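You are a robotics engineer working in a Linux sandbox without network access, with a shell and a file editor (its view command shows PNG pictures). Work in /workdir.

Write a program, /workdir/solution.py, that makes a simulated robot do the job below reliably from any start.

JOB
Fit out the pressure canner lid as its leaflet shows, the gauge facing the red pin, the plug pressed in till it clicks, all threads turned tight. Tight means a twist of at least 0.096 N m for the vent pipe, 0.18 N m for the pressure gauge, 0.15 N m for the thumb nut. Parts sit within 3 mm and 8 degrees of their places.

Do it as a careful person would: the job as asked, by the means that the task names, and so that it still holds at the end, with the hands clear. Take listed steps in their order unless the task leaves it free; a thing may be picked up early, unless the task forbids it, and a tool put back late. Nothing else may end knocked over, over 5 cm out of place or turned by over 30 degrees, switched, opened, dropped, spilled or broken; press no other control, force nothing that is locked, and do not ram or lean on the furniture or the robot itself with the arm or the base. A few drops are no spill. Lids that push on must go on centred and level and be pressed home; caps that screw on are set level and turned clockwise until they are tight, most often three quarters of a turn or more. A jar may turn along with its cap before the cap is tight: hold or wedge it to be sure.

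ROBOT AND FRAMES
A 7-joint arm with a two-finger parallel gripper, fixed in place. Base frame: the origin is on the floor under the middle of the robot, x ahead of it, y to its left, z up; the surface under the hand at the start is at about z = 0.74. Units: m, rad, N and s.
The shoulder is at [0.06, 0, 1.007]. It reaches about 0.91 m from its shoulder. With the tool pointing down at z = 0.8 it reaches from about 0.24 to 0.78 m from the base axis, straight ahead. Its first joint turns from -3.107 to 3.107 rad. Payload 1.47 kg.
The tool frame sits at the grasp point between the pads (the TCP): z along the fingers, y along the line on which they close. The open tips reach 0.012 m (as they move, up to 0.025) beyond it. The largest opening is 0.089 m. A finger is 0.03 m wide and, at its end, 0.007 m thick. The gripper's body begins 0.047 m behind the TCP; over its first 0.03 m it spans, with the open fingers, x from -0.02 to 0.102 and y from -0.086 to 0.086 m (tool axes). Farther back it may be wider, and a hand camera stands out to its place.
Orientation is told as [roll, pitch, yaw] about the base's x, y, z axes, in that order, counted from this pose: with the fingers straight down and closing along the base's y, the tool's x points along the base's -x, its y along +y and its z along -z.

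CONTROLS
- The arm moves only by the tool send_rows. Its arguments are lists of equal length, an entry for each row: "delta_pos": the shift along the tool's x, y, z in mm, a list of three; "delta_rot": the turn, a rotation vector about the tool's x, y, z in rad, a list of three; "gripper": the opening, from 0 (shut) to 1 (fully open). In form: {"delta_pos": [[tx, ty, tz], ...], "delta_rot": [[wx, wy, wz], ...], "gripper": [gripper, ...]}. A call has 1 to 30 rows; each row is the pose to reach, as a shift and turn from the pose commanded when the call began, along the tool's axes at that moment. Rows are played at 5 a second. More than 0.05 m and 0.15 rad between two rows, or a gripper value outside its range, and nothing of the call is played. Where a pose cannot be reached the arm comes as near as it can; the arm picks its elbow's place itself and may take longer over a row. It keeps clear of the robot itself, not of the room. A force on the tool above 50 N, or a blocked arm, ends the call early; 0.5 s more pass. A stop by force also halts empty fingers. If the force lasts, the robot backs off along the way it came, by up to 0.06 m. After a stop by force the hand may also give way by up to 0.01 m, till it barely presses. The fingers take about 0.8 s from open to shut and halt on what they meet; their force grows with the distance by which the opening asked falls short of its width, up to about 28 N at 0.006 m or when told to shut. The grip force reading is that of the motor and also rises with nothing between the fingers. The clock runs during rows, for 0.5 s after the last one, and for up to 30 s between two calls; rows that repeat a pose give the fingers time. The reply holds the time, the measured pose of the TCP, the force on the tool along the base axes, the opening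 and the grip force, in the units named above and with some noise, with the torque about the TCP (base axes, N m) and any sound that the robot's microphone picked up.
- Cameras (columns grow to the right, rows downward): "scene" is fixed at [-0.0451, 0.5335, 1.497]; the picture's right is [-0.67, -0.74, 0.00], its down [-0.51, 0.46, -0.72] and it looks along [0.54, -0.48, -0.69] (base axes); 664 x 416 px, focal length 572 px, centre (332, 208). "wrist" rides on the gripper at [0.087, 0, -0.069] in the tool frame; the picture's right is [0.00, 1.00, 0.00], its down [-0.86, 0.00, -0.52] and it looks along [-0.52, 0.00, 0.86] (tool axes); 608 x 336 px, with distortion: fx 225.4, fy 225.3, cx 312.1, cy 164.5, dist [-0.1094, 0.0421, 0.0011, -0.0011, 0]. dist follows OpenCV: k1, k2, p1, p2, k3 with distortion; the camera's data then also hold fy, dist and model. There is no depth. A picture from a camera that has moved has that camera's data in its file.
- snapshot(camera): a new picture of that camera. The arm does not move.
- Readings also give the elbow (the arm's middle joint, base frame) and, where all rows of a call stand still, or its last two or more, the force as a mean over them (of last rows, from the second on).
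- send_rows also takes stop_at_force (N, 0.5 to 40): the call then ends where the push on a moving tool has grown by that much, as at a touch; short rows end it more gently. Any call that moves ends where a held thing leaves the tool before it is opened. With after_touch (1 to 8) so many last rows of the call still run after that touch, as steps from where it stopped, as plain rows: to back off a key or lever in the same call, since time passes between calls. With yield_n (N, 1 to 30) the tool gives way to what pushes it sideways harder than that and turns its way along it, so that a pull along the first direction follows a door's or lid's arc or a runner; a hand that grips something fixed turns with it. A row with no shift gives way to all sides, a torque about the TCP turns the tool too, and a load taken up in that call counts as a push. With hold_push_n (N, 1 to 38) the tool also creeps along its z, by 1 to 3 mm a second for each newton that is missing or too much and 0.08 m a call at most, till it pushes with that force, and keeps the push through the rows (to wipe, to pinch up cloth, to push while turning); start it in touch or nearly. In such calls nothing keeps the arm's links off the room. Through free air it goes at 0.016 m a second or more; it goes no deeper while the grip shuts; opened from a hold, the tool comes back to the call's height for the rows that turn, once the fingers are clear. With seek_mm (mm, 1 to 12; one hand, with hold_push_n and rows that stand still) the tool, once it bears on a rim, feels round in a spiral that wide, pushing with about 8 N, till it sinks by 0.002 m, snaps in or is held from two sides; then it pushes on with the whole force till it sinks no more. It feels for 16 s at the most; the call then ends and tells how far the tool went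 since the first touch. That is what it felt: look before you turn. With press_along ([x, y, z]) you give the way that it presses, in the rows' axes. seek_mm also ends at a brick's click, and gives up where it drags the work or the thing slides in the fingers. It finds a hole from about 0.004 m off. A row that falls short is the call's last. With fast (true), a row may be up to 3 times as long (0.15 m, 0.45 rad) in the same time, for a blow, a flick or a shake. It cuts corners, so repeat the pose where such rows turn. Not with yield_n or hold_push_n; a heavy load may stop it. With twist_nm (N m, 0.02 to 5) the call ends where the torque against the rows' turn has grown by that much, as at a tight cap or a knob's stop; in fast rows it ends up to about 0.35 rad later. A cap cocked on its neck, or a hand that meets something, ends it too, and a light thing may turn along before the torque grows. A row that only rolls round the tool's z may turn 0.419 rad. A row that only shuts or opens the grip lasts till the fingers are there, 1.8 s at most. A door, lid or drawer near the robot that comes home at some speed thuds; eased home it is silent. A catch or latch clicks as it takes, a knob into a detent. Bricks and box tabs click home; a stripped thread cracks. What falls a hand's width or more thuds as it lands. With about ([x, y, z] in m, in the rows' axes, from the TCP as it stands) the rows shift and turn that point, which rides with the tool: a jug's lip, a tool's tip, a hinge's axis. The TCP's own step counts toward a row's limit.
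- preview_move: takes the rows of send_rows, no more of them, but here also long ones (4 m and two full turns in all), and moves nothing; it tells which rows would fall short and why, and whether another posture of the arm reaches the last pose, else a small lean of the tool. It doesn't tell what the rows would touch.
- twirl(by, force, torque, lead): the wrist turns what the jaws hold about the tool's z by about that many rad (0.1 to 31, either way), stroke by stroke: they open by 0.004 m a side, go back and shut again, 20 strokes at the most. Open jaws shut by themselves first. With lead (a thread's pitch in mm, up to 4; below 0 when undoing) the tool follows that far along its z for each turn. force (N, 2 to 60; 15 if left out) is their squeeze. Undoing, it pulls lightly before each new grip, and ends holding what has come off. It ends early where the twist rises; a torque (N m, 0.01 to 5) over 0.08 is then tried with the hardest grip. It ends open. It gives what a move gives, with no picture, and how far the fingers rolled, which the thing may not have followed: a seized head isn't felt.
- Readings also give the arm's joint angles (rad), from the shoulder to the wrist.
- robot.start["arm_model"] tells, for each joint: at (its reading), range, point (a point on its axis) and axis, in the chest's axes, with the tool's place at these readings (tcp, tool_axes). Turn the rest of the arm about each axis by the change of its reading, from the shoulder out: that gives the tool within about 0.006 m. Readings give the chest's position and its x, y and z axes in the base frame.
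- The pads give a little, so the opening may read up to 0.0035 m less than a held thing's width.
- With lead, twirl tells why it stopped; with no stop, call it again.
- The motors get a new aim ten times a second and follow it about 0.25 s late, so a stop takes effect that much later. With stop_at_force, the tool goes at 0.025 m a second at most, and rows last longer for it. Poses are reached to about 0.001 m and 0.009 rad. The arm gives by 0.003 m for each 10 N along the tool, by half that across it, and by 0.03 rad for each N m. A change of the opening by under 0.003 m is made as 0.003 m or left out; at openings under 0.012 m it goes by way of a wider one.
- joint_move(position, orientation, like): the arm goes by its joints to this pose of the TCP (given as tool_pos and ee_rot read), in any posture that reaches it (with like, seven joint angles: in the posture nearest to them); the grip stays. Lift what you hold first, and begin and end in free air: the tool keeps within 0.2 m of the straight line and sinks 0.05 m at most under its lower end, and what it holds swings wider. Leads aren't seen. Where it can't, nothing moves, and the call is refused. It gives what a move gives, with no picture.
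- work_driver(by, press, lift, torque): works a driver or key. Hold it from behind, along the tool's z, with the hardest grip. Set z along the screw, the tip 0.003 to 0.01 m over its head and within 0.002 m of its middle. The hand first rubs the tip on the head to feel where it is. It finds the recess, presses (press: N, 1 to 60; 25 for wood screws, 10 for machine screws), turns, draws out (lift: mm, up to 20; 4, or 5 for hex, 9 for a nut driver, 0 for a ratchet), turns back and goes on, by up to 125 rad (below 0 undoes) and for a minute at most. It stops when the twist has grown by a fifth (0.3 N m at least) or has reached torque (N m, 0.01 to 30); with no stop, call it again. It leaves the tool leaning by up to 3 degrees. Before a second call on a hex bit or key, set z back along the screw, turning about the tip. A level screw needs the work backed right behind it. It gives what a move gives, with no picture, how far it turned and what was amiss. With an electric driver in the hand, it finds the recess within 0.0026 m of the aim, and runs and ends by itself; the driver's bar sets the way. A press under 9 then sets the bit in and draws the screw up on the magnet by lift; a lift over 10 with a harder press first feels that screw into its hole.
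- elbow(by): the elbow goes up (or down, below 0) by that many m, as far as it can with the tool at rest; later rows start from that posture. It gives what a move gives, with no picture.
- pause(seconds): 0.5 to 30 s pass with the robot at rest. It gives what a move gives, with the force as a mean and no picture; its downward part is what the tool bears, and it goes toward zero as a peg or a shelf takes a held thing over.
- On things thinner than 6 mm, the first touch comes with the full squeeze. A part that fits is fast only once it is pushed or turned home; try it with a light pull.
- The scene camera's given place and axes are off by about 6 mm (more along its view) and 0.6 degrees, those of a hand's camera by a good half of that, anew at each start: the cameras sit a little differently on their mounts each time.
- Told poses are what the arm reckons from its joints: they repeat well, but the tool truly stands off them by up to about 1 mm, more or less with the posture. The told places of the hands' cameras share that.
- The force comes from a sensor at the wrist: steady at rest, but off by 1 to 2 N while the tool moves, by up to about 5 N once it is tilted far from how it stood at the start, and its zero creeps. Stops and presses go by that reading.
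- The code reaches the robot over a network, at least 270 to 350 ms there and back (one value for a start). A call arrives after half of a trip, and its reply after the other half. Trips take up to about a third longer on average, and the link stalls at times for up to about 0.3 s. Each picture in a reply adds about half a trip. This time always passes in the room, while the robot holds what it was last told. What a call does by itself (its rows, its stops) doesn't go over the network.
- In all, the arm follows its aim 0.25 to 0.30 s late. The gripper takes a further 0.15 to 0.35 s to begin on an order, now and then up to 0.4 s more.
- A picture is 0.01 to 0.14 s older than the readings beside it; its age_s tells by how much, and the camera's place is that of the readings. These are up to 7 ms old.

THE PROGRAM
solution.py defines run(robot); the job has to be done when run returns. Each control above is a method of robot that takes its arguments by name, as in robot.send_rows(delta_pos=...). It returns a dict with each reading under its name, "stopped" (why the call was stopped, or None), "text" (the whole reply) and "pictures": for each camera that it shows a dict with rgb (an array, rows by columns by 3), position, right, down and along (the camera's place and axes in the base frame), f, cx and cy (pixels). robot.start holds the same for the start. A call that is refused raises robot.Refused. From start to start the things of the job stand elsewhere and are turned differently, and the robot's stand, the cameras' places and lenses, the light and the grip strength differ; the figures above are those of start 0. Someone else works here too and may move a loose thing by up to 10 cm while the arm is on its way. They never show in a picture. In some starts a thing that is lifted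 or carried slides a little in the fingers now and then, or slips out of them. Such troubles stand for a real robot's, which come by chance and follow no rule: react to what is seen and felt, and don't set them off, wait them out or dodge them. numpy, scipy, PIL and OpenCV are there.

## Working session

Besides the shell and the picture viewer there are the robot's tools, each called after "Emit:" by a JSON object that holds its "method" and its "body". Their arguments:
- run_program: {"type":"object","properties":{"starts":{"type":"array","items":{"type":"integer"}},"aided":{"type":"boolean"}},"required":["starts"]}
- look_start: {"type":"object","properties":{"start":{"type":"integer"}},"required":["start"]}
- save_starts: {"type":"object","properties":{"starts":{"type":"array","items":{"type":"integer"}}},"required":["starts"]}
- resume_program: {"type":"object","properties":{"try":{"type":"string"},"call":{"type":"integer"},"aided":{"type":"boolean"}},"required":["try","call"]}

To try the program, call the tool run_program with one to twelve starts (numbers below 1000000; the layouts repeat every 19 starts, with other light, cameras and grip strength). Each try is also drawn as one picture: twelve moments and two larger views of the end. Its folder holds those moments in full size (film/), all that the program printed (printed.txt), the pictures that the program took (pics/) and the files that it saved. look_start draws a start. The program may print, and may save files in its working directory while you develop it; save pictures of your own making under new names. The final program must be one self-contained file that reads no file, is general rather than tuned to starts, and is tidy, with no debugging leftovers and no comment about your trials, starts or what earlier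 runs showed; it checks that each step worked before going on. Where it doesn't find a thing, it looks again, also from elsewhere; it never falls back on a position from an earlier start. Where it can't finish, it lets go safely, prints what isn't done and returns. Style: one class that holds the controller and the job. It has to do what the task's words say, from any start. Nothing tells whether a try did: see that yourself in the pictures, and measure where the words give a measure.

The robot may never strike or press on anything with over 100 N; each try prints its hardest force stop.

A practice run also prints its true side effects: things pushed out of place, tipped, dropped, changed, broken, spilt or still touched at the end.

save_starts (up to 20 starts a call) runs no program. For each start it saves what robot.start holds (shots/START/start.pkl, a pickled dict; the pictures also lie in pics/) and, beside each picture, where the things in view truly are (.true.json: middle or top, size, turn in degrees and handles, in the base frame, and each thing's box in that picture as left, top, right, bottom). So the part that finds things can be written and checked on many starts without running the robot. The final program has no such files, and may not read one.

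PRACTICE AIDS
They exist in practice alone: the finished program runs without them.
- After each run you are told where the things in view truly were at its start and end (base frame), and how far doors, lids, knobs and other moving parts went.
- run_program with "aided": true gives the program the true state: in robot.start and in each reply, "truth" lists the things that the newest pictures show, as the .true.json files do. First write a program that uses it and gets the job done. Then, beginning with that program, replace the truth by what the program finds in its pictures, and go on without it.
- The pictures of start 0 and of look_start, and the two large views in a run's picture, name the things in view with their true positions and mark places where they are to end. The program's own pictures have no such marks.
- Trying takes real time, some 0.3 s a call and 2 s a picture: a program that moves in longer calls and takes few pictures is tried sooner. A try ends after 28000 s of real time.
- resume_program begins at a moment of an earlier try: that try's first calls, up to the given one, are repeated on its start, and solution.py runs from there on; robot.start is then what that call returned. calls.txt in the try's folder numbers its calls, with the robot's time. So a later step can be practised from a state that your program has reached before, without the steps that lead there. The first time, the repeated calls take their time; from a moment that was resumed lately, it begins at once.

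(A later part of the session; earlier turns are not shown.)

```bash
cd /workdir && cat src/c_vision.py src/c2_finding.py
```

```text
# ---------------------------------------------------------------- pictures

# For TABLE ... GREY: the usual log(red / green), log(blue / green) and log brightness against the table, and their spread.
TONES = np.array([[-0.11, -0.16, -0.1], [0.25, -0.33, 0], [0.22, -0.95, -0.1], [0.9, -0.1, -0.2], [0, -0.03, -0.9], [0.01, -0.02, 0.25]], np.float32)
SPREADS = np.array([[0.025, 0.03, 0.4], [0.06, 0.11, 0.5], [0.11, 0.22, 0.5], [0.22, 0.1, 0.5], [0.045, 0.06, 0.33], [0.03, 0.035, 0.38]], np.float32)


EDGE_SPACING = {"lid": 5, "board": 5, "leaflet": 8}


def tones_of(rgb):
    logs = np.log(cv2.GaussianBlur(rgb.astype(np.float32), (0, 0), 0.9) + 10)
    return np.dstack([logs[..., 0] - logs[..., 1], logs[..., 2] - logs[..., 1], logs.mean(2)])


def colour_cast(rgb):
    """How far the camera shifts the tint of the table, which is the least red of the large things in view."""
    tints = tones_of(rgb)[::2, ::2, :2].reshape(-1, 2)
    middle = np.median(tints[tints[:, 0] < np.percentile(tints[:, 0], 8)], axis=0)
    for _ in range(6):
        middle = np.median(tints[np.linalg.norm(tints - middle, axis=1) < 0.06], axis=0)
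    return middle - TONES[TABLE, :2]


def read_view(picture, tint, mount=np.eye(4), hand=()):
    """A picture with its camera, and with each pixel's share of each colour."""
    tones = tones_of(picture["rgb"])
    tones[..., :2] -= tint
    table = (np.linalg.norm(tones[..., :2] - TONES[TABLE, :2], axis=2) < 0.05).astype(np.float32) + 1e-3
    tones[..., 2] -= cv2.blur(table * tones[..., 2], (121, 121)) / cv2.blur(table, (121, 121))
    odds = np.dstack([(1 + (((tones - tone) / spread) ** 2).sum(2) / 5) ** -4 / spread.prod() for tone, spread in zip(TONES, SPREADS)])
    shares = odds / odds.sum(2, keepdims=True)
    told = shift(*picture["position"])
    told[:3, :3] = np.transpose([picture["right"], picture["down"], picture["along"]])
    return SimpleNamespace(told=told, camera=told @ mount, hand=hand,
                           shares=np.dstack([shares, shares[..., BLACK] + 0.6 * shares[..., GREY]]),
                           rgb=cv2.GaussianBlur(picture["rgb"].astype(np.float32), (0, 0), 0.6),
                           focal=np.array([picture["f"], picture.get("fy", picture["f"])]),
                           centre=np.array([picture["cx"], picture["cy"]]), lens=picture.get("dist", [0] * 5))


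def project(view, points):
    """The pixels at which points appear, and which of them are in the picture."""
    local = apply(inverse(view.camera), points)
    depth = np.maximum(local[..., 2], 1e-3)
    x, y = local[..., 0] / depth, local[..., 1] / depth
    (k1, k2, p1, p2, k3), square = view.lens, x * x + y * y
    bend = 1 + square * (k1 + square * (k2 + square * k3))
    pixels = np.stack([x * bend + 2 * p1 * x * y + p2 * (square + 2 * x * x),
                       y * bend + 2 * p2 * x * y + p1 * (square + 2 * y * y)], -1) * view.focal + view.centre
    inside = (square < 4) & np.all((pixels > 1) & (pixels < np.array(view.rgb.shape[1::-1]) - 2), axis=-1)
    return pixels.astype(np.float32), inside


def sample(image, pixels):
    return cv2.remap(image, pixels, None, cv2.INTER_LINEAR)


def hidden(eye, points, things, hand=()):
    """Which of the points lie behind one of the things, or behind the fingers."""
    depth, ray = cast(hand, eye, points)[0], points.mean(0) - eye
    for name, pose in things.items():
        kind, back = kind_of(name), inverse(pose)
        offset = apply(pose, MIDDLES[kind]) - eye
        if np.linalg.norm(offset - np.clip(offset @ ray / (ray @ ray), 0, 1) * ray) < RADII[kind] + np.ptp(points, axis=0).max():
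            depth = np.minimum(depth, cast(SHAPES[kind], apply(back, eye), apply(back, points))[0])
    return depth < 0.995


def nearest(views, point, count):
    """The views that show a point from nearest by."""
    views = [view for view in views
             if project(view, point[None])[1][0] and not hidden(view.camera[:3, 3], point[None], {}, view.hand)[0]]
    return sorted(views, key=lambda view: np.linalg.norm(view.camera[:3, 3] - point))[:count]


def find_edges(view, kind, pose, reach, things=None, creases=False):
    """Looks across each edge of a shape for that edge in the picture, up to so many pixels away."""
    eye = view.camera[:3, 3]
    points, across, behind, ahead = outline(SHAPES[kind], pose, eye, EDGE_SPACING.get(kind, 1.5) * MM)
    keep = project(view, points)[1] & ((behind != ahead) | creases & (behind != ANY))
    keep &= ~hidden(eye, points, things or {}, view.hand)
    if not keep.any():
        return None
    points, across, behind, ahead = points[keep], across[keep], behind[keep], ahead[keep]
    pixel = np.linalg.norm(points - eye, axis=1) / view.focal[0]
    steps = np.arange(-2 * reach - 4, 2 * reach + 5) / 2
    pixels = project(view, points[:, None] + steps[:, None] * (pixel[:, None] * across)[:, None])[0]
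    rgb, shares, rows = sample(view.rgb, pixels), sample(view.shares, pixels), np.arange(len(points))
    slope = np.linalg.norm(rgb[:, 2:] - rgb[:, :-2], axis=2) / (rgb[:, 4:-4].mean((1, 2))[:, None] + 20)

    def agreement(colour, other, span):
        own, foreign = (shares[rows, span, np.minimum(c, GLOSS)] for c in (colour, other))
        return np.where((colour == ANY)[:, None], 1 - 0.8 * foreign, 0.1 + 0.9 * own)

    likely = agreement(behind, ahead, slice(0, -8)) * agreement(ahead, behind, slice(8, None))
    left, middle, right = slope[:, 2:-4], slope[:, 3:-3], slope[:, 4:-2]
    strength = likely * middle / (middle + 0.08) * (middle >= np.maximum(left, right))
    best = (strength * np.exp(-0.5 * (steps[4:-4] / reach) ** 2)).argmax(1)
    left, middle, right = left[rows, best], middle[rows, best], right[rows, best]
    miss = steps[4 + best] + np.clip(0.25 * (right - left) / np.maximum(2 * middle - left - right, 1e-6), -0.25, 0.25)
    return SimpleNamespace(points=points, across=across, pixel=pixel, miss=miss, strength=strength[rows, best],
                           colours=np.minimum(behind, ahead))


def pull(edges, centre):
    """By how many pixels a shift, and a turn about the centre, move each edge across itself."""
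    return np.hstack([edges.across, np.cross(edges.points - centre, edges.across)]) / edges.pixel[:, None]


def best_step(slopes, found, reach, leeway, strayed=0.0):
    """The robust least-squares step that brings edges to where they were found, without straying far."""
    miss, strength = (np.concatenate([getattr(edges, key) for edges in found]) for key in ("miss", "strength"))
    step = np.zeros(len(leeway))
    for scale in (reach, reach / 2, reach / 4, reach / 4):
        weights = strength ** 2 / (1 + ((miss - slopes @ step) / (scale + 0.1)) ** 2)
        step = np.linalg.solve(slopes.T * weights @ slopes + np.diag(leeway ** -2.0), slopes.T * weights @ miss - strayed / leeway ** 2)
    return step


def nudged(pose, step, centre):
    return shift(*centre + step[:3]) @ turn(*step[3:]) @ shift(*-centre) @ pose


FLAT, LEVEL, FREE = np.eye(6)[[0, 1, 5]], np.eye(6)[[0, 1, 2, 5]], np.eye(6)


def fit(views, kind, pose, freedom, reaches=(5, 4, 3, 2, 2), leeway=(3 * MM, 0.1), **options):
    """Moves a shape onto its edges in the views; returns its pose and how well its edges are then matched (0 to 1)."""
    leeway, strayed = np.abs(freedom) @ np.repeat(leeway, 3), np.zeros(len(freedom))
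    for reach in reaches:
        centre = apply(pose, MIDDLES[kind])
        found = [edges for edges in (find_edges(view, kind, pose, reach, **options) for view in views) if edges]
        if not found:
            return pose, 0.0
        slopes = np.vstack([pull(edges, centre) for edges in found]) @ freedom.T
        step = best_step(slopes, found, reach, leeway, strayed)
        pose, strayed = nudged(pose, step @ freedom, centre), strayed + step
    miss, strength = (np.concatenate([getattr(edges, key) for edges in found]) for key in ("miss", "strength"))
    return pose, float(np.mean(strength * np.exp(-0.5 * ((miss - slopes @ step) / 0.8) ** 2)))


def calibrate(views, lid, reaches=(12, 10, 8, 6, 4, 3, 2, 2, 2)):
    """Finds how the camera truly sits on the hand, as that which makes all views of the lid agree."""
    mount = np.eye(4)
    for reach in reaches:
        found, slopes = [], []
        for view in views:
            edges = find_edges(view, "lid", lid, reach)
            if edges:
                axes = np.kron(np.eye(2), view.camera[:3, :3])
                found.append(edges)
                slopes.append(np.hstack([pull(edges, lid[:3, 3]) @ FLAT.T, -pull(edges, view.camera[:3, 3]) @ axes]))
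        step = best_step(np.vstack(slopes), found, reach, np.array([5 * MM, 5 * MM, 0.1] + [4 * MM] * 3 + [0.015] * 3))
        lid, mount = nudged(lid, step[:3] @ FLAT, lid[:3, 3]), mount @ shift(*step[3:6]) @ turn(*step[6:])
        for view in views:
            view.camera = view.told @ mount
    return mount, lid


# ---------------------------------------------------------------- finding things

VOXEL = 3 * MM


def spot_lid(view):
    """The middle of the large grey disc that the table surrounds, and how plainly it shows (0 to 1)."""
    x, y = np.meshgrid(*[np.arange(-1, 1, 0.004)] * 2)
    plane = np.dstack([x, y, np.full_like(x, TABLE_TOP + 0.015)])
    pixels, inside = project(view, plane)
    shares = sample(view.shares, pixels) * inside[..., None]
    radius = 0.004 * np.hypot(*np.mgrid[-42:43, -42:43])
    disc, surround = radius < 0.125, (radius > 0.135) & (radius < 0.165)
    score = (cv2.filter2D(shares[..., GREY] + shares[..., BLACK], -1, disc / disc.sum())
             * cv2.filter2D(shares[..., TABLE], -1, surround / surround.sum()))
    return plane.reshape(-1, 3)[score.argmax()] - 0.015 * UP, score.max()


def orient_lid(view, middle, yaws):
    """The lid's pose, near this middle and at one of these yaws, at which its three bores and its brass stud show best."""
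    offsets = np.mgrid[-12:13:2, -12:13:2, :1].reshape(3, -1).T * MM
    marks = np.array([[*PLUG_AT, 46], [*VENT_AT, 46], [*LOCK_AT, 46], [*GAUGE_AT, 53]]) * MM
    poses = [shift(*middle) @ turn(z=yaw) for yaw in yaws]
    shares = cv2.GaussianBlur(view.shares, (0, 0), 1.5)
    scores = []
    for pose in poses:
        seen = sample(shares, project(view, apply(pose, marks) + offsets[:, None])[0])
        scores.append((1 - seen[:, :3, GREY]).sum(1) + 2 * seen[:, 3, BRASS])
    yaw, offset = np.unravel_index(np.argmax(scores), np.shape(scores))
    return shift(*offsets[offset]) @ poses[yaw]


def covered(view, solids, pose=np.eye(4)):
    """The pixels of a view that these solids fill."""
    height, width = view.rgb.shape[:2]
    pixels = np.mgrid[1.5:height:4, 1.5:width:4][::-1].reshape(2, -1).T
    rays = cv2.undistortPoints(((pixels - view.centre) / view.focal)[:, None], np.eye(3), np.array(view.lens, float))[:, 0]
    camera = inverse(pose) @ view.camera
    depth = cast(solids, camera[:3, 3], apply(camera, np.c_[rays, np.ones(len(rays))]))[0]
    return cv2.resize(np.isfinite(depth).reshape(height // 4, -1).astype(np.float32), (width, height)) > 0.1


def fuse(views, frame, low, high, lid):
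    """Divides a box into voxels, each with the mean colour shares that the views show for it."""
    counts = np.ceil((np.array(high) - low) / VOXEL).astype(int)
    points = apply(frame, low + VOXEL * np.indices(counts).transpose(1, 2, 3, 0)).astype(np.float32)
    total, weights = np.zeros((*counts, ANY), np.float32), np.full(counts, 4, np.float32)
    for view in views:
        shares, on_lid = view.shares.copy(), covered(view, SHAPES["lid"][:3], lid)
        shares[on_lid, TABLE] += shares[on_lid, GREY]
        shares[on_lid, GREY], shares[on_lid, GLOSS] = 0, shares[on_lid, BLACK]
        shares[covered(view, view.hand)] = 0
        pixels, inside = project(view, points.reshape(counts[0], -1, 3))
        seen = sample(shares, pixels).reshape(total.shape)
        weight = inside.reshape(counts) / ((points - view.camera[:3, 3].astype(np.float32)) ** 2).sum(3)
        total += seen * weight[..., None]
        weights += seen[..., :GLOSS].sum(3) * weight
    shares = total / weights[..., None]
    return SimpleNamespace(frame=frame, points=points, shares=shares)


def table_outline(volume):
    """The convex outline of the table's top, as far as the voxels hold it."""
    top = minimum_filter(volume.shares[:, :, 0, TABLE], 3) > 0.6
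    return cv2.convexHull(volume.points[top, 0, :2])[:, 0]


def inset(table, points):
    """How far inside the table's outline the points lie."""
    inward = unit(np.roll(table, -1, 0) - table)[:, ::-1] * [-1, 1]
    return (points[..., :2] @ inward.T - (table * inward).sum(1)).min(-1)


def stencil(kind, attitude):
    """Voxels on the top of a shape, which should show its colours, and voxels around it, which should not."""
    surface = apply(attitude, SKINS[kind])
    reach = int(np.abs(surface[:, :2]).max() / VOXEL) + 4
    cells = np.mgrid[-reach:reach + 1, -reach:reach + 1, :1].reshape(3, -1).T
    back = inverse(attitude)
    depth, colours = cast(SHAPES[kind], apply(back, 10 * UP), apply(back, cells * VOXEL), back[:3, 2])
    cells[:, 2] = np.round(10 * (1 - np.minimum(depth, 1.1)) / VOXEL - 0.3)
    own = colours != ANY
    distance, source = distance_transform_edt(~own.reshape(2 * reach + 1, -1), return_indices=True)
    source, around = np.ravel_multi_index(source, distance.shape).ravel(), (distance.ravel() > 1) & (distance.ravel() < 3.1)
    cells[:, 2], colours = cells[source, 2], colours[source]
    weights = np.zeros(len(cells))
    for colour in np.unique(colours):
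        inner, outer = own & (colours == colour), around & (colours == colour)
        weights += (inner / inner.sum() - outer / max(outer.sum(), 1)) * np.sqrt(inner.sum())
    picks = np.flatnonzero(weights)
    picks = picks[::len(picks) // 250 + 1]
    return cells[picks], colours[picks], weights[picks] / weights[picks].clip(0).sum()


def attitudes(kind):
    """The ways in which a shape may rest, at all turns about the vertical that look different."""
    for tilt, roll, yaws in RESTING[kind]:
        for yaw in yaws:
            yield turn(z=np.radians(yaw)) @ turn(y=np.radians(tilt)) @ turn(z=np.radians(roll))


ONCE, HALF, ROUND = [0], range(0, 180, 15), range(0, 360, 20)
RESTING = {
    "board": [(0, 0, range(0, 180, 5))],
    "rest": [(0, 0, range(0, 180, 15))],
    "handle": [(0, 0, HALF), (180, 0, HALF), (90, 0, ROUND), (35, 90, ROUND)],
    "nut": [(0, 0, ONCE), (180, 0, ONCE), (90, 0, ROUND)],
    "plug": [(0, 0, ONCE), (180, 0, ONCE), (90, 0, ROUND), (55, 0, ROUND)],
    "pin": [(0, 0, ONCE), (180, 0, ONCE), (90, 0, ROUND), (70, 0, ROUND)],
    "vent pipe": [(0, 0, ONCE), (90, 0, ROUND), (63, 0, ROUND), (107, 0, ROUND)],
    "regulator": [(0, 0, ONCE), (180, 0, ONCE), (104, 0, ROUND)],
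    "ring": [(0, 0, ONCE)],
    "washer": [(0, 0, ONCE)],
    "gauge": [(0, 0, ROUND), (90, 0, ROUND), (90, 180, ROUND), (70, 0, ROUND), (110, 0, ROUND)],
}
STENCILS = {kind: [(attitude, *stencil(kind, attitude)) for attitude in attitudes(kind)] for kind in RESTING}


def guesses(volume, kind, things, table):
    """Poses at which a shape rests on something and matches the colours of the voxels, best first."""
    floors, on_table = floors_of(volume, things), inset(table, volume.points[:, :, :1]) > -0.012
    counts, found = np.array(volume.points.shape[:3]), []
    strides = ANY * np.array([counts[1] * counts[2], counts[2], 1])
    shares, showing = volume.shares.reshape(-1), {}
    for attitude, cells, colours, weights in STENCILS[kind]:
        anchor = np.argmin(np.abs(cells[:, :2]).sum(1) + 1000 * (weights < weights.max()))
        if colours[anchor] not in showing:
            showing[colours[anchor]] = np.argwhere((volume.shares[..., colours[anchor]] > 0.4) & on_table)
        spots = showing[colours[anchor]] - cells[anchor]
        spots = spots[np.all((spots[:, :2] >= 0) & (spots[:, :2] < counts[:2]), axis=1)]
        points = volume.points[0, 0, 0] + VOXEL * spots @ volume.frame[:3, :3].T
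        bottom = points[:, 2] + apply(attitude, SKINS[kind])[:, 2].min()
        resting = (bottom > floors[0][spots[:, 0], spots[:, 1]] - VOXEL) & (bottom < floors[1][spots[:, 0], spots[:, 1]] + VOXEL)
        spots, points = spots[resting], points[resting]
        scores = shares.take((spots @ strides)[:, None] + (cells @ strides + colours), mode="clip") @ weights
        for _ in range(3):
            if len(scores):
                best = scores.argmax()
                pose = volume.frame @ attitude
                pose[:3, 3] = points[best]
                found.append((scores[best], pose))
                apart = np.linalg.norm(points - points[best], axis=1) > 0.015
                scores, points = scores[apart], points[apart]
    return sorted(found, key=lambda guess: -guess[0])


def gap_to(points, things):
    """How far the points stay from the table and from these things; below zero where they are inside."""
    gaps = [points[:, 2].min() - TABLE_TOP]
    points = np.vstack([points, (points[::4] + points.mean(0)) / 2])
    for name, pose in things.items():
        local = apply(inverse(pose), points)
        if np.linalg.norm(local - MIDDLES[kind_of(name)], axis=1).min() > RADII[kind_of(name)] + 0.01:
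            continue
        gaps += [(body.normals @ local.T - body.offsets[:, None]).max(0).min() for body in SHAPES[kind_of(name)] if body.colour != ANY]
    return min(gaps)


def floors_of(volume, things):
    """The lowest and the highest ground near each column of voxels."""
    feet = volume.points[:, :, 0].reshape(-1, 3) * [1, 1, 0]
    height = np.full(len(feet), TABLE_TOP)
    for name in set(things) & {"lid", "board", "rest"}:
        back = inverse(things[name])
        depth = cast(SHAPES[name][:3], apply(back, feet.mean(0) + 100 * UP), apply(back, feet + TABLE_TOP * UP))[0]
        height = np.maximum(height, TABLE_TOP + 100 * (1 - depth))
    height = height.reshape(volume.points.shape[:2])
    return minimum_filter(height, 15), maximum_filter(height, 15)


def settle(views, kind, pose, things):
    """Fits a shape near a guessed pose, level or leaning; the match counts less if it then floats or sinks in."""
    level = fit(views, kind, pose, LEVEL, (8, 6, 4, 3, 2), things=things)
    leaning = fit(views, kind, level[0], FREE, (5, 4, 3, 2, 2), things=things)
    options = []
    for pose, match in (level, (leaning[0], 0.9 * leaning[1])):
        afloat = max(abs(gap_to(apply(pose, SKINS[kind]), things)) - 2 * MM, 0)
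        options.append((pose, match * np.exp(-(afloat / (3 * MM)) ** 2)))
    return max(options, key=lambda option: option[1])


def locate(views, volume, kind, things, table, tries=7):
    """Where a shape rests among the things already known, and how well that matches the views (0 to 1)."""
    best, tried = (None, 0.0), []
    for likeness, pose in guesses(volume, kind, things, table):
        middle = apply(pose, MIDDLES[kind])
        if len(tried) == tries or likeness < 0.15:
            break
        if sum(np.linalg.norm(middle - other) < 0.03 for other in tried) > 4 or gap_to(apply(pose, SKINS[kind]), things) < -5 * MM:
            continue
        tried.append(middle)
        pose, match = settle(nearest(views, middle, 4), kind, pose, things)
        best = max(best, (pose, match * np.sqrt(likeness)), key=lambda option: option[1])
    return best


def reconsider(views, kind, pose, things):
    """Tries every way of resting at the place of a pose; returns the pose that matches best, and its match."""
    middle, options = apply(pose, MIDDLES[kind]), []
    views, floor = nearest(views, middle, 4), apply(pose, SKINS[kind])[:, 2].min()
    for attitude in attitudes(kind):
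        trial = shift(*middle[:2] - apply(attitude, MIDDLES[kind])[:2], floor - apply(attitude, SKINS[kind])[:, 2].min()) @ attitude
        options.append(fit(views, kind, trial, LEVEL, (6, 4, 2), things=things))
    trials = [pose] + [trial for trial, _ in sorted(options, key=lambda option: -option[1])[:3]]
    return max((settle(views, kind, trial, things) for trial in trials), key=lambda option: option[1])


def print_on(views, gauge):
    """Above zero where the views show the dial's fine dark print on the gauge's front, below zero where it is on its back."""
    x, y = np.mgrid[-21.5:22, -21.5:22] * MM
    evidence = 0.0
    for view, side in itertools.product(views, (1, -1)):
        face = apply(gauge @ DIAL, np.dstack([x, y, np.full_like(x, side * 0.01)]))
        facing = side * gauge[:3, 0] @ unit(view.camera[:3, 3] - face.mean((0, 1)))
        grey = sample(view.rgb, project(view, face)[0]).mean(2)
        detail = cv2.morphologyEx(grey, cv2.MORPH_BLACKHAT, np.ones((7, 7))) / (grey + 10)
        evidence += side * max(facing - 0.2, 0) * (detail[np.hypot(x, y) < 0.017].mean() - 0.035)
    return evidence
```

```bash
cd /workdir && cat src/c3_grasps.py src/d_motion.py
```

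```text
# ---------------------------------------------------------------- ways to hold the parts, and where they go

ACROSS = turn(z=np.pi / 2)
YAWS = np.radians(range(0, 360, 15))
# The width between the fingers, the stretch of the frame's z that they may touch, and the frame, whose y they close along.
HOLDS = {
    "handle": [(21.5, 10, 32, ACROSS), (75, 18.5, 32, np.eye(4))],
    "nut": [(24, 0, 9.7, np.eye(4))],
    "plug": [(20, 9.5, 17.5, np.eye(4)), (8, 0, 9.5, np.eye(4))],
    "pin": [(15, 11.5, 21, np.eye(4)), (6.6, 0, 11.5, np.eye(4))],
    "vent pipe": [(22, 6.5, 16.7, np.eye(4)), (6.8, 18, 41, np.eye(4))],
    "regulator": [(17.6, 16, 38, np.eye(4)), (34, 0, 6.2, np.eye(4))],
    "ring": [(38, 0, 9, np.eye(4))],
    "washer": [(24.4, 0, 3, np.eye(4))],
    "gauge": [(20, 38, 62, ACROSS), (20, 38, 62, inverse(ACROSS)),
              *[(52, -8.8, 10, turn(z=side) @ DIAL @ turn(z=angle)) for side in (0, np.pi) for angle in (0, 0.45, -0.45, 0.9, -0.9)]],
}
# The tilts at which a part may be set down on the table to be taken anew, each with its cost.
PARKING = {"handle": {0: 0, 15: 2, 100: 4}, "nut": {0: 0, 30: 2, 97: 4}, "plug": {55: 0, 100: 2}, "pin": {0: 0, 100: 2},
           "vent pipe": {90: 0}, "regulator": {0: 0, 25: 2, 104: 4}, "ring": {0: 0}, "washer": {0: 0}, "gauge": {0: 0, 90: 4}}


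def seat(at, entry, caught, lowest, home, lead=0, tight=0, yaws=None):
    """Heights of a part's underside above the table: where it meets its seat, surely is in, is let go at the latest, and ends."""
    return SimpleNamespace(at=np.array([*at, 0]) * MM, entry=entry * MM, caught=caught * MM, lowest=lowest * MM, home=home * MM,
                           lead=lead, tight=tight, yaws=yaws)


SEATS = {
    "handle": seat((0, 0), 72, 69, 34, 34, yaws=[0, np.pi]),
    "nut": seat((0, 0), 72, 72, 72, 66, lead=1.25, tight=0.15),
    "plug": seat(PLUG_AT, 46, 45.2, 37, 37),
    "pin": seat(LOCK_AT, 46, 44, 42.5, 35),
    "vent pipe": seat(VENT_AT, 46, 44, 44, 40, lead=1.0, tight=0.096),
    "regulator": seat(VENT_AT, 82, 78, 60, 60),
    "first ring": seat(VENT_AT, 100, 96, 66.2, 66.2),
    "second ring": seat(VENT_AT, 100, 96, 75.2, 75.2),
    "washer": seat(GAUGE_AT, 55, 52.5, 48, 46),
    "gauge": seat(GAUGE_AT, 55, 53, 53, 49, lead=1.25, tight=0.18, yaws=[np.pi + 0.04]),
}


@functools.cache
def grasps_of(kind):
    """Tool poses in the part's frame at which the pads cover enough of it, each with a cost."""
    found = []
    for hold, (width, low, high, frame) in enumerate(HOLDS[kind]):
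        line, tip = np.arange(low + 0.25, high, 0.5)[:, None] * MM * UP, tip_depth(width * MM)
        for pitch in range(-180, 180, 10):
            centred = tool_pose(line.mean(0), 0, np.radians(pitch))
            touched = apply(inverse(centred), line) / MM
            for aside, depth in itertools.product(range(-12, 13, 4), (0, 1, 2, 3, 4.5, 6, 8, 11)):
                cover = 0.5 * np.sum((np.abs(touched[:, 0] + aside) < 14) & (touched[:, 2] < depth - 0.7))
                if cover >= min(4, 0.5 * (high - low)):
                    found.append(SimpleNamespace(
                        tool=frame @ centred @ shift(-aside * MM, 0, depth * MM - tip), way=(hold, pitch), width=width * MM,
                        opening=max(width + 7, 14) * MM, centre=apply(frame, line.mean(0)), cover=cover * MM,
                        cost=3 * (1 - min(cover / min(high - low, 12), 1)) + abs(aside) / 20 + 0.1 * max(5 - depth, 0)
                        + 0.6 * (kind == "gauge" and hold > 1)))
    return found


def lean_costs(tools, grasp_corners):
    """What the tilt of these tool poses and their nearness to the table cost; infinite where they won't do."""
    tilt = np.arccos(np.clip(-tools[:, 2, 2], -1, 1))
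    gap = np.einsum("nk,nck->nc", tools[:, 2, :3], grasp_corners).min(1) + tools[:, 2, 3] - TABLE_TOP
    cost = 0.8 * tilt + 5 * np.abs(tools[:, 2, 1]) + 4 * np.maximum(tilt - 1.2, 0) + 0.3 * np.maximum(3 - gap / MM, 0)
    return np.where((gap > 0.9 * MM) & (tilt < 1.45) & (np.abs(tools[:, 2, 1]) < 0.4) & (tools[:, 2, 0] > -0.72), cost, np.inf)


def ranked_grasps(kind, pose, target):
    """The grasps that suit a part both at its pose and at the target, cheapest first, with the turn about its axis."""
    grasps = grasps_of(kind)
    corners = {grasp.width: box_corners(hand_boxes(grasp.width, grasp.opening)) for grasp in {g.width: g for g in grasps}.values()}
    tools, corners = np.array([grasp.tool for grasp in grasps]), np.array([corners[grasp.width] for grasp in grasps])
    costs = np.array([grasp.cost for grasp in grasps]) + lean_costs(target @ tools, corners)
    options = []
    for spin in {"handle": [0, np.pi], "gauge": [0]}.get(kind, YAWS + bearing(pose[2, :2])):
        total = costs + lean_costs(pose @ turn(z=spin) @ tools, corners)
        options += [(total[index], index, spin) for index in np.flatnonzero(np.isfinite(total))]
    return sorted(options)


def laid(kind, attitude, spot, yaw):
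    """The pose in which a part of this attitude, turned by the yaw, has its middle over a spot and just touches it."""
    points = apply(attitude, SKINS[kind])
    return shift(*spot) @ turn(z=yaw) @ shift(*-apply(attitude, MIDDLES[kind])[:2], -points[:, 2].min()) @ attitude


def swept(points):
    """The points as a hand sees them that comes straight down."""
    return np.vstack([points - rise * UP for rise in (0, 0.014, 0.028)])


# Relative to the lid, whose x points at the leaflet: the room that is searched, and the spots that are looked at for that.
WORK_PLACE = (-0.26, -0.32, 0), (0.3, 0.4, 0.09)
SCAN_SPOTS = [(0.15, 0.29), (0.02, 0.29), (-0.13, 0.27), (-0.18, 0.07), (-0.18, -0.09), (-0.13, -0.23), (0.02, -0.21), (0.15, -0.24)]
LEAFLET_BEHIND = 0.165
WALL = skin([block(10, 1200, 0, 600, GREY, at=(148, 0)), block(80, 1200, 280, 340, GREY, at=(105, 0))], 0.02)
FINDING_ORDER = ["board", "rest", "gauge", "handle", "regulator", "vent pipe", "nut", "first ring", "second ring", "washer", "pin", "plug"]
# Parts too like the lid to be measured on it in a picture are felt instead, with the fingers this far open.
PROBED = {"ring": 24 * MM, "washer": 14 * MM, "gauge": 0}
PUSHES = (10, 18, 25, 30, 34, 38, 38)
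AIMING_LOOP = (3, 4), (3, 4), (1.5, 4), (0, 4), (0, 3), (0, 1.5), (0, 0), (0, 0)
TAPS = np.array([[0, 0, 0]] + [[radius * np.cos(angle), radius * np.sin(angle), 0] for radius, first in ((0.9, 0), (1.6, 30), (2, 0))
                               for angle in np.radians(first + np.array([0, 180, 60, 240, 120, 300]))]) * MM


class Setback(Exception):
    """A step didn't work; it may be tried again."""


class CannerFitter:
    """Moves the robot, keeps track of where things are, and does the job step by step."""

    def __init__(self, robot):
        self.robot = robot
        self.reading = robot.start
        self.arm = read_arm(robot.start)
        self.opening = FULL_OPENING
        self.tint = None
        self.mount = np.eye(4)
        self.poses = {}
        self.traces = {}
        self.table = None
        self.clutter = np.zeros((0, 3))
        self.held = None
        self.clicked = False
        self.failed = []
        self.done = []

    # ------------------------------------------------------------ moving

    @property
    def tool(self):
        pose = shift(*self.reading["tool_pos"])
        pose[:3, :3] = Rotation.from_euler("xyz", self.reading["ee_rot"]).as_matrix() * [-1, 1, -1]
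        return pose

    @property
    def joints(self):
        return np.array(self.reading["joint angles"])

    def note(self, reading):
        """Keeps a reading, and notices a click, or that the fingers have lost what they held."""
        self.reading = reading
        self.clicked = self.clicked or any(sound in str(reading.get("heard")) for sound in ("snap", "click"))
        if self.held and (reading["grip_width"] < self.held.width - 2.5 * MM or "left the tool" in (reading["stopped"] or "")):
            name, pose, self.held = self.held.name, self.tool @ self.held.pose, None
            place = self.on_seat(name, pose)
            self.lose(name, pose)
            if place.off < 0.012:
                self.poses[name] = self.seat_pose(name, SEATS[name].entry, place.yaw)
            raise Setback(f"the {name} slipped out of the fingers")

    def lose(self, name, pose):
        """Forgets where a part is, but for the place near which it is to be sought."""
        self.poses.pop(name, None)
        self.traces[name] = np.array([*apply(pose, MIDDLES[kind_of(name)])[:2], TABLE_TOP + 0.025])

    def follow(self, poses, **guards):
        """Moves the tool through these poses, a row for each; tells whether it went all the way."""
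        moves = [inverse(self.tool) @ pose for pose in poses]
        self.note(self.robot.send_rows(delta_pos=[(move[:3, 3] / MM).tolist() for move in moves],
                                       delta_rot=[rotation_vector(move).tolist() for move in moves],
                                       gripper=[self.opening / FULL_OPENING] * len(moves), **guards))
        return not self.reading["stopped"] and np.linalg.norm((self.tool - poses[-1])[:3, 3]) < 3 * MM

    def glide(self, goal, step=0.02, turn_step=0.1, rest=0, **guards):
        """Moves the tool along a straight line, and rests there for some rows; tells whether it went all the way."""
        start, move = self.tool, inverse(self.tool) @ goal
        offset, spin = move[:3, 3], rotation_vector(move)
        rows = int(np.clip(np.ceil(max(np.linalg.norm(offset) / step, np.linalg.norm(spin) / turn_step)), 1, 30 - rest))
        shares = np.minimum(np.arange(1, rows + rest + 1) / rows, 1)
        return self.follow([start @ shift(*share * offset) @ turn(*share * spin) for share in shares], **guards)

    def aim(self, part):
        """Brings the held part finely to a pose. The joints stick over short steps, so each try comes round in a loop."""
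        side = unit(np.cross(UP, part[:3, 3]))
        self.glide(part @ inverse(self.held.pose), step=0.005)
        for attempt in range(5):
            miss = (self.tool @ self.held.pose - part)[:3, 3]
            if attempt and np.linalg.norm(miss[:2]) < 0.3 * MM:
                return
            goal = shift(*0.2 * miss) @ part @ inverse(self.held.pose)
            self.follow([shift(*(aside * side + above * UP) * MM) @ goal for aside, above in AIMING_LOOP])

    def rise(self, height):
        self.glide(shift(z=height) @ self.tool, step=0.008)

    def grip(self, opening):
        if abs(opening - self.opening) > MM:
            self.opening = min(opening, FULL_OPENING)
            self.glide(self.tool, rest=2)
        return self.reading["grip_width"]

    def things(self, *except_for):
        return {name: pose for name, pose in self.poses.items() if name not in except_for}

    def obstacles(self, *except_for):
        points = [apply(pose, SKINS[kind_of(name)]) for name, pose in self.things(*except_for).items()]
        return np.vstack([self.clutter, apply(self.poses["leaflet"], WALL), *points])

    def arm_is_clear(self, joints, points):
        places = chain(self.arm, joints)[1]
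        balls = places[5] + np.linspace(0, 1, 6)[:, None] * (places[3] - places[5])
        points = points[points[:, 2] > balls[:, 2].min() - 0.075]
        return balls[:, 2].min() > TABLE_TOP + 0.075 and not (np.linalg.norm(points[:, None] - balls, axis=2) < 0.075).any()

    def path_is_clear(self, start, end, points, margin):
        width = self.reading["grip_width"]
        bodies = [(np.eye(4), hand_boxes(width, width))]
        if self.held:
            load = SKINS[kind_of(self.held.name)]
            bodies.append((self.held.pose, np.array([[load.min(0), load.max(0)]])))
        for joints in np.linspace(start, end, int(np.abs(end - start).max() / 0.05) + 3)[1:]:
            tool = chain(self.arm, joints)[0]
            if any(clearance(tool @ pose, boxes, points) < margin for pose, boxes in bodies) or not self.arm_is_clear(joints, points):
                return False
        return True

    def swing(self, goal, joints):
        """Moves by the joints to a pose, in halves where the robot won't do it in one go."""
        try:
            self.note(self.robot.joint_move(position=goal[:3, 3].tolist(), like=joints.tolist(),
                                            orientation=Rotation.from_matrix(goal[:3, :3] * [-1, 1, -1]).as_euler("xyz").tolist()))
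        except self.robot.Refused:
            halfway = (self.joints + joints) / 2
            return np.abs(joints - halfway).max() > 0.2 and self.swing(chain(self.arm, halfway)[0], halfway) and self.swing(goal, joints)
        return not self.reading["stopped"]

    def travel(self, goal, joints):
        """Goes to a pose by the lowest way that is clear; tells whether it got there."""
        points, here = self.obstacles(), self.tool
        for rise in (0, 0.02, 0.04, 0.06, 0.09, 0.14, 0.2, 0.28):
            height = min(here[2, 3], goal[2, 3]) + rise
            (up, first), (over, last) = aloft(self.arm, here, self.joints, height), aloft(self.arm, goal, joints, height)
            if (self.path_is_clear(first, last, points, 10 * MM)
                    and (np.allclose(up[:2], here[:2]) or self.path_is_clear(self.joints, first, points, 0.1 * MM))
                    and (over is goal or self.path_is_clear(last, joints, points, 0.1 * MM))):
                return (up is here or self.glide(up) or not self.reading["stopped"]) and self.swing(over, last) and self.glide(goal, rest=1)
        return False

    # ------------------------------------------------------------ looking

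    def picture(self):
        picture = self.robot.snapshot(camera="wrist")["pictures"]["wrist"]
        if self.tint is None:
            self.tint = colour_cast(picture["rgb"])
        return read_view(picture, self.tint, self.mount, finger_solids(self.tool, self.reading["grip_width"]))

    def look(self, target, distance, slant, others=(), name=None, side=np.zeros(3)):
        """Takes a picture of the target, so far off the vertical: from the given side, or from one that the other views don't have."""
        points, boxes = self.obstacles(), hand_boxes(FULL_OPENING, FULL_OPENING)
        sight = apply(self.poses[name], SKINS[kind_of(name)][::25]) if name else target[None] + 0.02 * UP
        options = []
        for azimuth, tilt, farther in itertools.product(np.radians(range(0, 360, 30)), np.radians([-15, 0, 15, 31, 48, 65]), (0, 0.05)):
            pose = tool_pose(target, azimuth, tilt) @ shift(*-(CAMERA_AT + (distance + farther) * CAMERA_AIM))
            ray = unit(apply(pose, CAMERA_AT) - target)
            likeness = max((ray @ unit(view.camera[:3, 3] - target) for view in others), default=0)
            cost = 8 * max(likeness - 0.7, 0) + 1.5 * abs(np.arccos(ray[2]) - slant) - 4 * ray @ side
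            options.append((cost + 0.3 * abs(tilt) + 15 * farther, pose))
        reachable = []
        for cost, pose in sorted(options, key=lambda option: option[0]):
            if len(reachable) > 8:
                break
            if clearance(pose, boxes, points) > 12 * MM:
                cost += 2 * hidden(apply(pose, CAMERA_AT), sight, self.things(name)).mean()
                reachable += [(cost + 0.15 * np.abs(joints - self.joints).max(), pose, joints) for joints in postures(self.arm, pose)]
        for _, pose, joints in sorted(reachable, key=lambda option: option[0]):
            if self.travel(pose, joints):
                self.grip(FULL_OPENING)
                return [self.picture()]
        return []

    def look_around(self, target, distance, count=2, name=None, slant=0.55):
        views = []
        for _ in range(count):
            views += self.look(target, distance, slant, views, name)
        return views
```

```bash
cd /workdir && cat -n src/e_job.py | sed -n 1,270p
```

```text
     1	
     2	    def find_lid(self):
     3	        """Finds the lid and the leaflet behind it, and learns from the lid how the hand's camera sits."""
     4	        picture = self.robot.start["pictures"]["scene"]
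     5	        for attempt in range(4):
     6	            middle, plainness = spot_lid(read_view(picture, colour_cast(picture["rgb"])))
     7	            if plainness > 0.6:
     8	                break
     9	            self.glide(shift(z=0.03) @ turn(z=0.25 * (-1) ** attempt * (attempt + 1)) @ self.tool)
    10	            picture = self.robot.snapshot(camera="scene")["pictures"]["scene"]
    11	        else:
    12	            raise Setback("the lid isn't to be seen")
    13	        lid = shift(*middle) @ turn(z=bearing(middle))
    14	        self.poses = {"lid": lid, "leaflet": lid @ shift(x=0.2)}
    15	        views = [self.look_down_on_lid()]
    16	        lid = orient_lid(views[0], spot_lid(views[0])[0], np.radians(range(0, 360, 2)))
    17	        self.poses = {"lid": lid, "leaflet": lid @ shift(x=LEAFLET_BEHIND - 0.02)}
    18	        self.clutter = apply(self.poses["leaflet"], np.vstack([SKINS["leaflet"] + [0, side, 0] for side in (-0.06, 0.06)]))
    19	        views += self.look_around(apply(lid, [0, 0, 0.04]), 0.19, 3)
    20	        self.mount, self.poses["lid"] = calibrate(views, lid)
    21	        self.follow_lid(views)
    22	        return views
    23	
    24	    def look_down_on_lid(self):
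    25	        middle = self.poses["lid"][:3, 3]
    26	        above = tool_pose(middle, bearing(middle), 0.547) @ shift(*-(CAMERA_AT + 0.33 * CAMERA_AIM))
    27	        if not any(self.travel(above, joints) for joints in postures(self.arm, above)):
    28	            raise Setback("there is no way to the lid")
    29	        return self.picture()
    30	
    31	    def move_lid(self, lid):
    32	        move = lid @ inverse(self.poses["lid"])
    33	        for name in ["lid", *filter(self.is_seated, SEATS)]:
    34	            self.poses[name] = move @ self.poses[name]
    35	
    36	    def follow_lid(self, views):
    37	        """Measures anew where the lid stands, with what is on it. Where the views don't show it there, it is sought from above."""
    38	        things = {**self.things("lid"), **({self.held.name: self.tool @ self.held.pose} if self.held else {})}
    39	        lid, match = fit(views, "lid", self.poses["lid"], LEVEL if len(views) > 1 else FLAT, (8, 6, 4, 3, 2, 2), things=things)
    40	        if match > 0.17:
    41	            return self.move_lid(lid)
    42	        self.rise(0.07)
    43	        view = self.look_down_on_lid()
    44	        lid = orient_lid(view, spot_lid(view)[0], bearing(lid[:3, 0]) + np.radians(range(-50, 51, 2)))
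    45	        fits = [fit([view], "lid", start, FLAT, (8, 6, 4, 3, 2, 2)) for start in (lid, self.poses["lid"])]
    46	        self.move_lid(max(fits, key=lambda option: option[1])[0])
    47	        raise Setback("the lid wasn't where it had been")
    48	
    49	    def scan(self, slant):
    50	        """Pictures from all over the work place."""
    51	        return [view for spot in SCAN_SPOTS for view in self.look(apply(self.poses["lid"], [*spot, 0]), 0.26, slant)]
    52	
    53	    def survey(self):
    54	        """Finds the lid, the parts and what is in the way."""
    55	        views = self.find_lid() + self.scan(0)
    56	        self.mount, lid = calibrate(views, self.poses["lid"] @ shift(z=TABLE_TOP - self.poses["lid"][2, 3]))
    57	        leaflets = [fit(views, "leaflet", lid @ shift(LEAFLET_BEHIND, side), FLAT, (12, 8, 4, 2)) for side in np.arange(-0.06, 0.07, 0.02)]
    58	        self.poses = {"lid": lid, "leaflet": max(leaflets, key=lambda option: option[1])[0]}
    59	        volume = fuse(views, lid, *WORK_PLACE, lid)
    60	        self.table = table_outline(volume)
    61	        for name in FINDING_ORDER:
    62	            pose, match = locate(views, volume, kind_of(name), self.poses, self.table)
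    63	            if match > 0.17:
    64	                self.poses[name] = pose
    65	        wood = volume.points[:, :, 2:17][volume.shares[:, :, 2:17, WOOD] > 0.8]
    66	        known = cKDTree(np.vstack([apply(pose, SKINS[kind_of(name)])[:, :2] for name, pose in self.poses.items()]))
    67	        self.clutter = wood[(inset(self.table, wood) > 0.01) & (known.query(wood[:, :2])[0] > 0.015)][::2]
    68	
    69	    def search(self, name, views, middle, radius):
    70	        """Looks for a part in the views, within a square; tells whether it is there."""
    71	        others = self.things(name)
    72	        volume = fuse(views, shift(*middle[:2], TABLE_TOP), [-radius, -radius, 0], [radius, radius, 0.1], self.poses["lid"])
    73	        pose, match = locate(views, volume, kind_of(name), others, self.table)
    74	        if match > 0.2:
    75	            self.poses[name] = reconsider(views, kind_of(name), pose, others)[0]
    76	        return match > 0.2
    77	
    78	    def sight(self, name):
    79	        """Finds a loose part from close by: where it was last seen, else around there, else anywhere."""
    80	        kind = kind_of(name)
    81	        for attempt in range(6):
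    82	            if name in self.poses:
    83	                middle = apply(self.poses[name], MIDDLES[kind])
    84	                views = self.look_around(middle, 0.15, 3, name)
    85	                self.lose(name, self.poses[name])
    86	                if self.search(name, views, middle, 0.06) and np.linalg.norm(apply(self.poses[name], MIDDLES[kind]) - middle) < 0.03:
    87	                    return self.read_dial() if name == "gauge" else None
    88	            if name not in self.poses and name in self.traces:
    89	                self.search(name, self.look_around(self.traces[name], 0.24, 3), self.traces.pop(name), 0.16)
    90	            if name not in self.poses:
    91	                views = self.scan(0.15 * attempt) + self.look_around(apply(self.poses["lid"], [0, 0, 0.04]), 0.22)
    92	                self.search(name, views, self.poses["lid"][:3, 3], 0.42)
    93	        raise Setback(f"the {name} isn't to be found")
    94	
    95	    def read_dial(self):
    96	        """Looks which side of the standing gauge is its face."""
    97	        gauge = self.poses["gauge"]
    98	        if gauge[2, 2] > 0.9:
    99	            views = [view for side in (1, -1) for view in self.look(apply(gauge, DIAL[:3, 3]), 0.16, 0.9, (), "gauge", side * gauge[:3, 0])]
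   100	            if print_on(views, gauge) < 0:
   101	                self.poses["gauge"] = gauge @ turn(z=np.pi)
   102	
   103	    # ------------------------------------------------------------ picking and placing
   104	
   105	    def crowding(self, tool, grasp, own, others):
   106	        """What it costs that the hand comes near things at this grasp, or failed there before; infinite where it touches them."""
   107	        back, closing = inverse(tool), hand_boxes(grasp.width + 0.6 * MM, grasp.opening)
   108	        play, gap = box_gap(hand_boxes(grasp.opening, grasp.opening), apply(back, swept(own))), np.inf
   109	        if play < MM or box_gap(closing, apply(back, own)) == 0:
   110	            return np.inf
   111	        for points in others:
   112	            gap = min(gap, box_gap(closing, apply(back, points)))
   113	            if gap < 0.9 * MM:
   114	                return np.inf
   115	        mishaps = sum(np.linalg.norm((failed - tool)[:3, 3]) < 0.02 and np.abs((failed * tool)[:3, :3].sum(0)).min() > 0.97
   116	                      for failed in self.failed)
   117	        return 0.4 * max(5 - gap / MM, 0) + 0.02 * max(20 - gap / MM, 0) + 0.4 * max(2.5 - play / MM, 0) + 3 * mishaps
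   118	
   119	    def stance_finder(self, name):
   120	        """A function that lists the arm's stances for a grasp on this part at a pose; a key stands for poses that are alike in reach."""
   121	        points, reached = self.obstacles(name), {}
   122	
   123	        @functools.cache
   124	        def around(*spot):
   125	            distance = np.linalg.norm(points - spot, axis=1)
   126	            return swept(points[distance < 0.07]), swept(points[(distance >= 0.07) & (distance < 0.36)][::2])
   127	
   128	        def stances(grasp, part, key):
   129	            tool = part @ grasp.tool
   130	            if key not in reached:
   131	                reached[key] = [joints for joints in postures(self.arm, tool) if self.arm_is_clear(joints, points)
   132	                                and solve(self.arm, shift(z=0.05) @ tool, joints) is not None]
   133	            cost = self.crowding(tool, grasp, apply(part, SKINS[kind_of(name)]), around(*part[:3, 3])) if reached[key] else np.inf
   134	            return [SimpleNamespace(tool=tool, joints=joints, cost=cost) for joints in reached[key] if cost < np.inf]
   135	
   136	        return stances
   137	
   138	    def plan(self, name, pose, targets):
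   139	        """The best way to take a part at a pose and set it at one of the targets, which differ only in place and azimuth."""
   140	        grasps, stances, placings, best, patience = grasps_of(kind_of(name)), self.stance_finder(name), {}, None, 120
   141	        for cost, index, spin in ranked_grasps(kind_of(name), pose, targets[0]):
   142	            grasp = grasps[index]
   143	            patience -= best is not None
   144	            if best and (cost > best.cost or patience < 0):
   145	                break
   146	            picks = stances(grasp, pose @ turn(z=spin), (grasp.way, spin)) if placings.get(index, True) else []
   147	            if picks and index not in placings:
   148	                found = (place for number, target in enumerate(targets) for place in stances(grasp, target, (number, grasp.way)))
   149	                placings[index] = list(itertools.islice(found, 24))
   150	            for pick, place in itertools.product(picks, placings.get(index, [])):
   151	                total = cost + pick.cost + place.cost + 0.1 * np.abs(pick.joints - place.joints).max() + 0.03 * abs(pick.joints[6])
   152	                if best is None or total < best.cost:
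   153	                    best = SimpleNamespace(cost=total, grasp=grasp, pick=pick, place=place)
   154	        return best
   155	
   156	    def parking_spots(self, name, near):
   157	        """Clear places on the table for a part, the best first."""
   158	        spots = apply(self.poses["lid"], np.mgrid[-0.24:0.17:0.015, -0.3:0.31:0.015, :1].reshape(3, -1).T)
   159	        spots[:, 2] = TABLE_TOP
   160	        room = np.minimum(cKDTree(self.obstacles(name)[:, :2]).query(spots[:, :2])[0], inset(self.table, spots) - 0.005)
   161	        costs = (-40 * np.minimum(room, 0.06) + np.linalg.norm(spots - near, axis=1)
   162	                 + 5 * np.maximum(np.abs(np.linalg.norm(spots[:, :2], axis=1) - 0.48) - 0.12, 0))
   163	        chosen = []
   164	        for spot in spots[np.argsort(costs)][np.sort(costs) < costs.min() + 0.6]:
   165	            if len(chosen) < 4 and all(np.linalg.norm(spot - other) > 0.03 for other in chosen):
   166	                chosen.append(spot)
   167	        return chosen
   168	
   169	    def seat_pose(self, name, height, yaw=0.0):
   170	        return self.poses["lid"] @ shift(*SEATS[name].at + height * UP) @ turn(z=yaw)
   171	
   172	    def on_seat(self, name, pose):
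   173	        """A pose as seen from a part's seat: how far off its axis, how high above the table, and how turned on the lid."""
   174	        pose = inverse(self.seat_pose(name, 0)) @ pose
   175	        return SimpleNamespace(off=np.linalg.norm(pose[:2, 3]), height=pose[2, 3], yaw=bearing(pose[:3, 0]))
   176	
   177	    def is_seated(self, name):
   178	        place = name in self.poses and self.on_seat(name, self.poses[name])
   179	        return place and place.off < 3 * MM and place.height > SEATS[name].home - 5 * MM and self.poses[name][2, 2] > 0.95
   180	
   181	    def go_above(self, stance, height):
   182	        goal = shift(z=height) @ stance.tool
   183	        joints = solve(self.arm, goal, stance.joints)
   184	        if joints is None or not self.travel(goal, joints):
   185	            raise Setback("the way is blocked")
   186	
   187	    def lower(self, goal, force=4, step=0.0015):
   188	        """Comes down on a pose, gently over the last part, until there or until it touches; returns how far it fell short."""
   189	        guard = {"stop_at_force": force}
   190	        if self.tool[2, 3] - goal[2, 3] < 0.012 or self.glide(shift(z=0.006) @ goal, step=2 * step, rest=1, **guard):
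   191	            self.glide(goal, step=step, rest=1, **guard)
   192	        return self.tool[2, 3] - goal[2, 3]
   193	
   194	    def pick(self, name, plan):
   195	        """Takes a part, after a last look from above that it is still where it was."""
   196	        kind, seen, grasp = kind_of(name), self.poses[name], plan.grasp
   197	        self.grip(grasp.opening)
   198	        self.go_above(plan.pick, 0.035)
   199	        view, seated, leeway = self.picture(), self.is_seated(name), (0.3 * MM, 0.02) if name == "gauge" else (3 * MM, 0.1)
   200	        pose, match = (seen, 1) if seated else fit([view], kind, seen, FLAT, (3, 2, 2), leeway, things=self.things(name))
   201	        if match < 0.15 or np.linalg.norm(apply(pose, MIDDLES[kind]) - apply(seen, MIDDLES[kind])) > 2.5 * MM:
   202	            raise Setback(f"the {name} has moved")
   203	        tool = shift(*apply(pose, grasp.centre) - apply(seen, grasp.centre)) @ plan.pick.tool
   204	        self.failed.append(tool)
   205	        if self.lower(tool) > np.clip(grasp.cover - 3.5 * MM, 1.5 * MM, 4 * MM):
   206	            raise Setback(f"something is in the way of the {name}")
   207	        in_hand = inverse(self.tool) @ tool @ inverse(grasp.tool)
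   208	        in_hand[1, 3] -= apply(in_hand, grasp.centre)[1]
   209	        width = self.grip(0)
   210	        if not grasp.width - 6.5 * MM < width < grasp.width + 2 * MM or width < 2 * MM:
   211	            raise Setback(f"the fingers missed the {name}")
   212	        self.clicked = False
   213	        self.held = SimpleNamespace(name=name, pose=in_hand, width=width, grasp=grasp, origin=plan.pick)
   214	        del self.poses[name], self.failed[-1]
   215	        if seated and not self.glide(shift(z=0.012) @ self.tool, step=MM, stop_at_force=7):
   216	            self.let_go()
   217	            raise Setback(f"the {name} is fast on its seat")
   218	        self.rise(0.03)
   219	
   220	    def let_go(self):
   221	        held, self.held = self.held, None
   222	        self.poses[held.name] = self.tool @ held.pose
   223	        self.grip(held.grasp.opening)
   224	        self.rise(0.03)
   225	
   226	    def set_down(self, stance):
   227	        self.go_above(stance, 0.03)
   228	        self.lower(shift(z=-3 * MM) @ stance.tool @ inverse(self.held.pose @ self.held.grasp.tool), force=3, step=MM)
   229	        self.let_go()
   230	
   231	    def check_hold(self, view):
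   232	        """Measures how the part sits in the fingers; it may have slid down them, as they stand now or as they took it."""
   233	        held, options = self.held, []
   234	        ways = {tuple(np.round(-tool[2, :3] * [1, 0, 1], 1)) for tool in (self.tool, held.origin.tool)}
   235	        for slide in [np.zeros(3), *(np.array(way) * length * MM for way in ways for length in (1.5, 3, 4.5, 6))]:
   236	            pose, match = fit([view], kind_of(held.name), self.tool @ shift(*slide) @ held.pose, FREE, (2, 2), (0.15 * MM, 0.005))
   237	            options.append((match if slide.any() else max(1.9 * match, 0.22), pose))
   238	        held.pose = inverse(self.tool) @ max(options, key=lambda option: option[0])[1]
   239	
   240	    def engages(self):
   241	        """Turns the held part a little clockwise; tells whether its thread then withstands a light pull."""
   242	        axis = (self.tool @ self.held.pose)[:3, 3]
   243	        self.glide(shift(*axis) @ turn(z=-0.1) @ shift(*-axis) @ self.tool, turn_step=0.03, rest=3)
   244	        before = self.reading["wrist_force"][2]
   245	        for _ in range(3):
   246	            self.glide(shift(z=1.5 * MM) @ self.tool, rest=3)
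   247	            if self.reading["wrist_force"][2] < before - 2.5:
   248	                return True
   249	        return False
   250	
   251	    def feel_in(self, name, yaw):
   252	        """Taps round the seat with the held part until it is in; tells whether it is.
   253	
   254	        A thread draws its part in from some way off. Other parts are in where they sink deep enough, or deeper than beside it.
   255	        """
   256	        seat, heights = SEATS[name], []
   257	        taps = 2.5 * TAPS[:7] if seat.lead else TAPS
   258	        for tap in range(len(taps) + 4):
   259	            again = heights and not seat.lead and np.ptp(heights) > MM and tap % 2 == 0
   260	            if not again and len(heights) == len(taps):
   261	                break
   262	            self.aim(shift(*taps[np.argmin(heights) if again else len(heights)]) @ self.seat_pose(name, seat.entry + 5 * MM, yaw))
   263	            above = self.tool
   264	            for _ in range(2 if seat.lead else 1):
   265	                self.lower(shift(z=seat.home - seat.entry - 8 * MM) @ above, step=MM)
   266	            height = self.on_seat(name, self.tool @ self.held.pose).height
   267	            if self.engages() if seat.lead else height < max([seat.caught + MM, *heights]) - MM:
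   268	                if name == "plug":
   269	                    self.press_home(PUSHES if self.tool[2, 2] < -0.9 else PUSHES[:1])
   270	                if name != "plug" or self.clicked or self.on_seat(name, self.tool @ self.held.pose).height < seat.home + 4.5 * MM:
```

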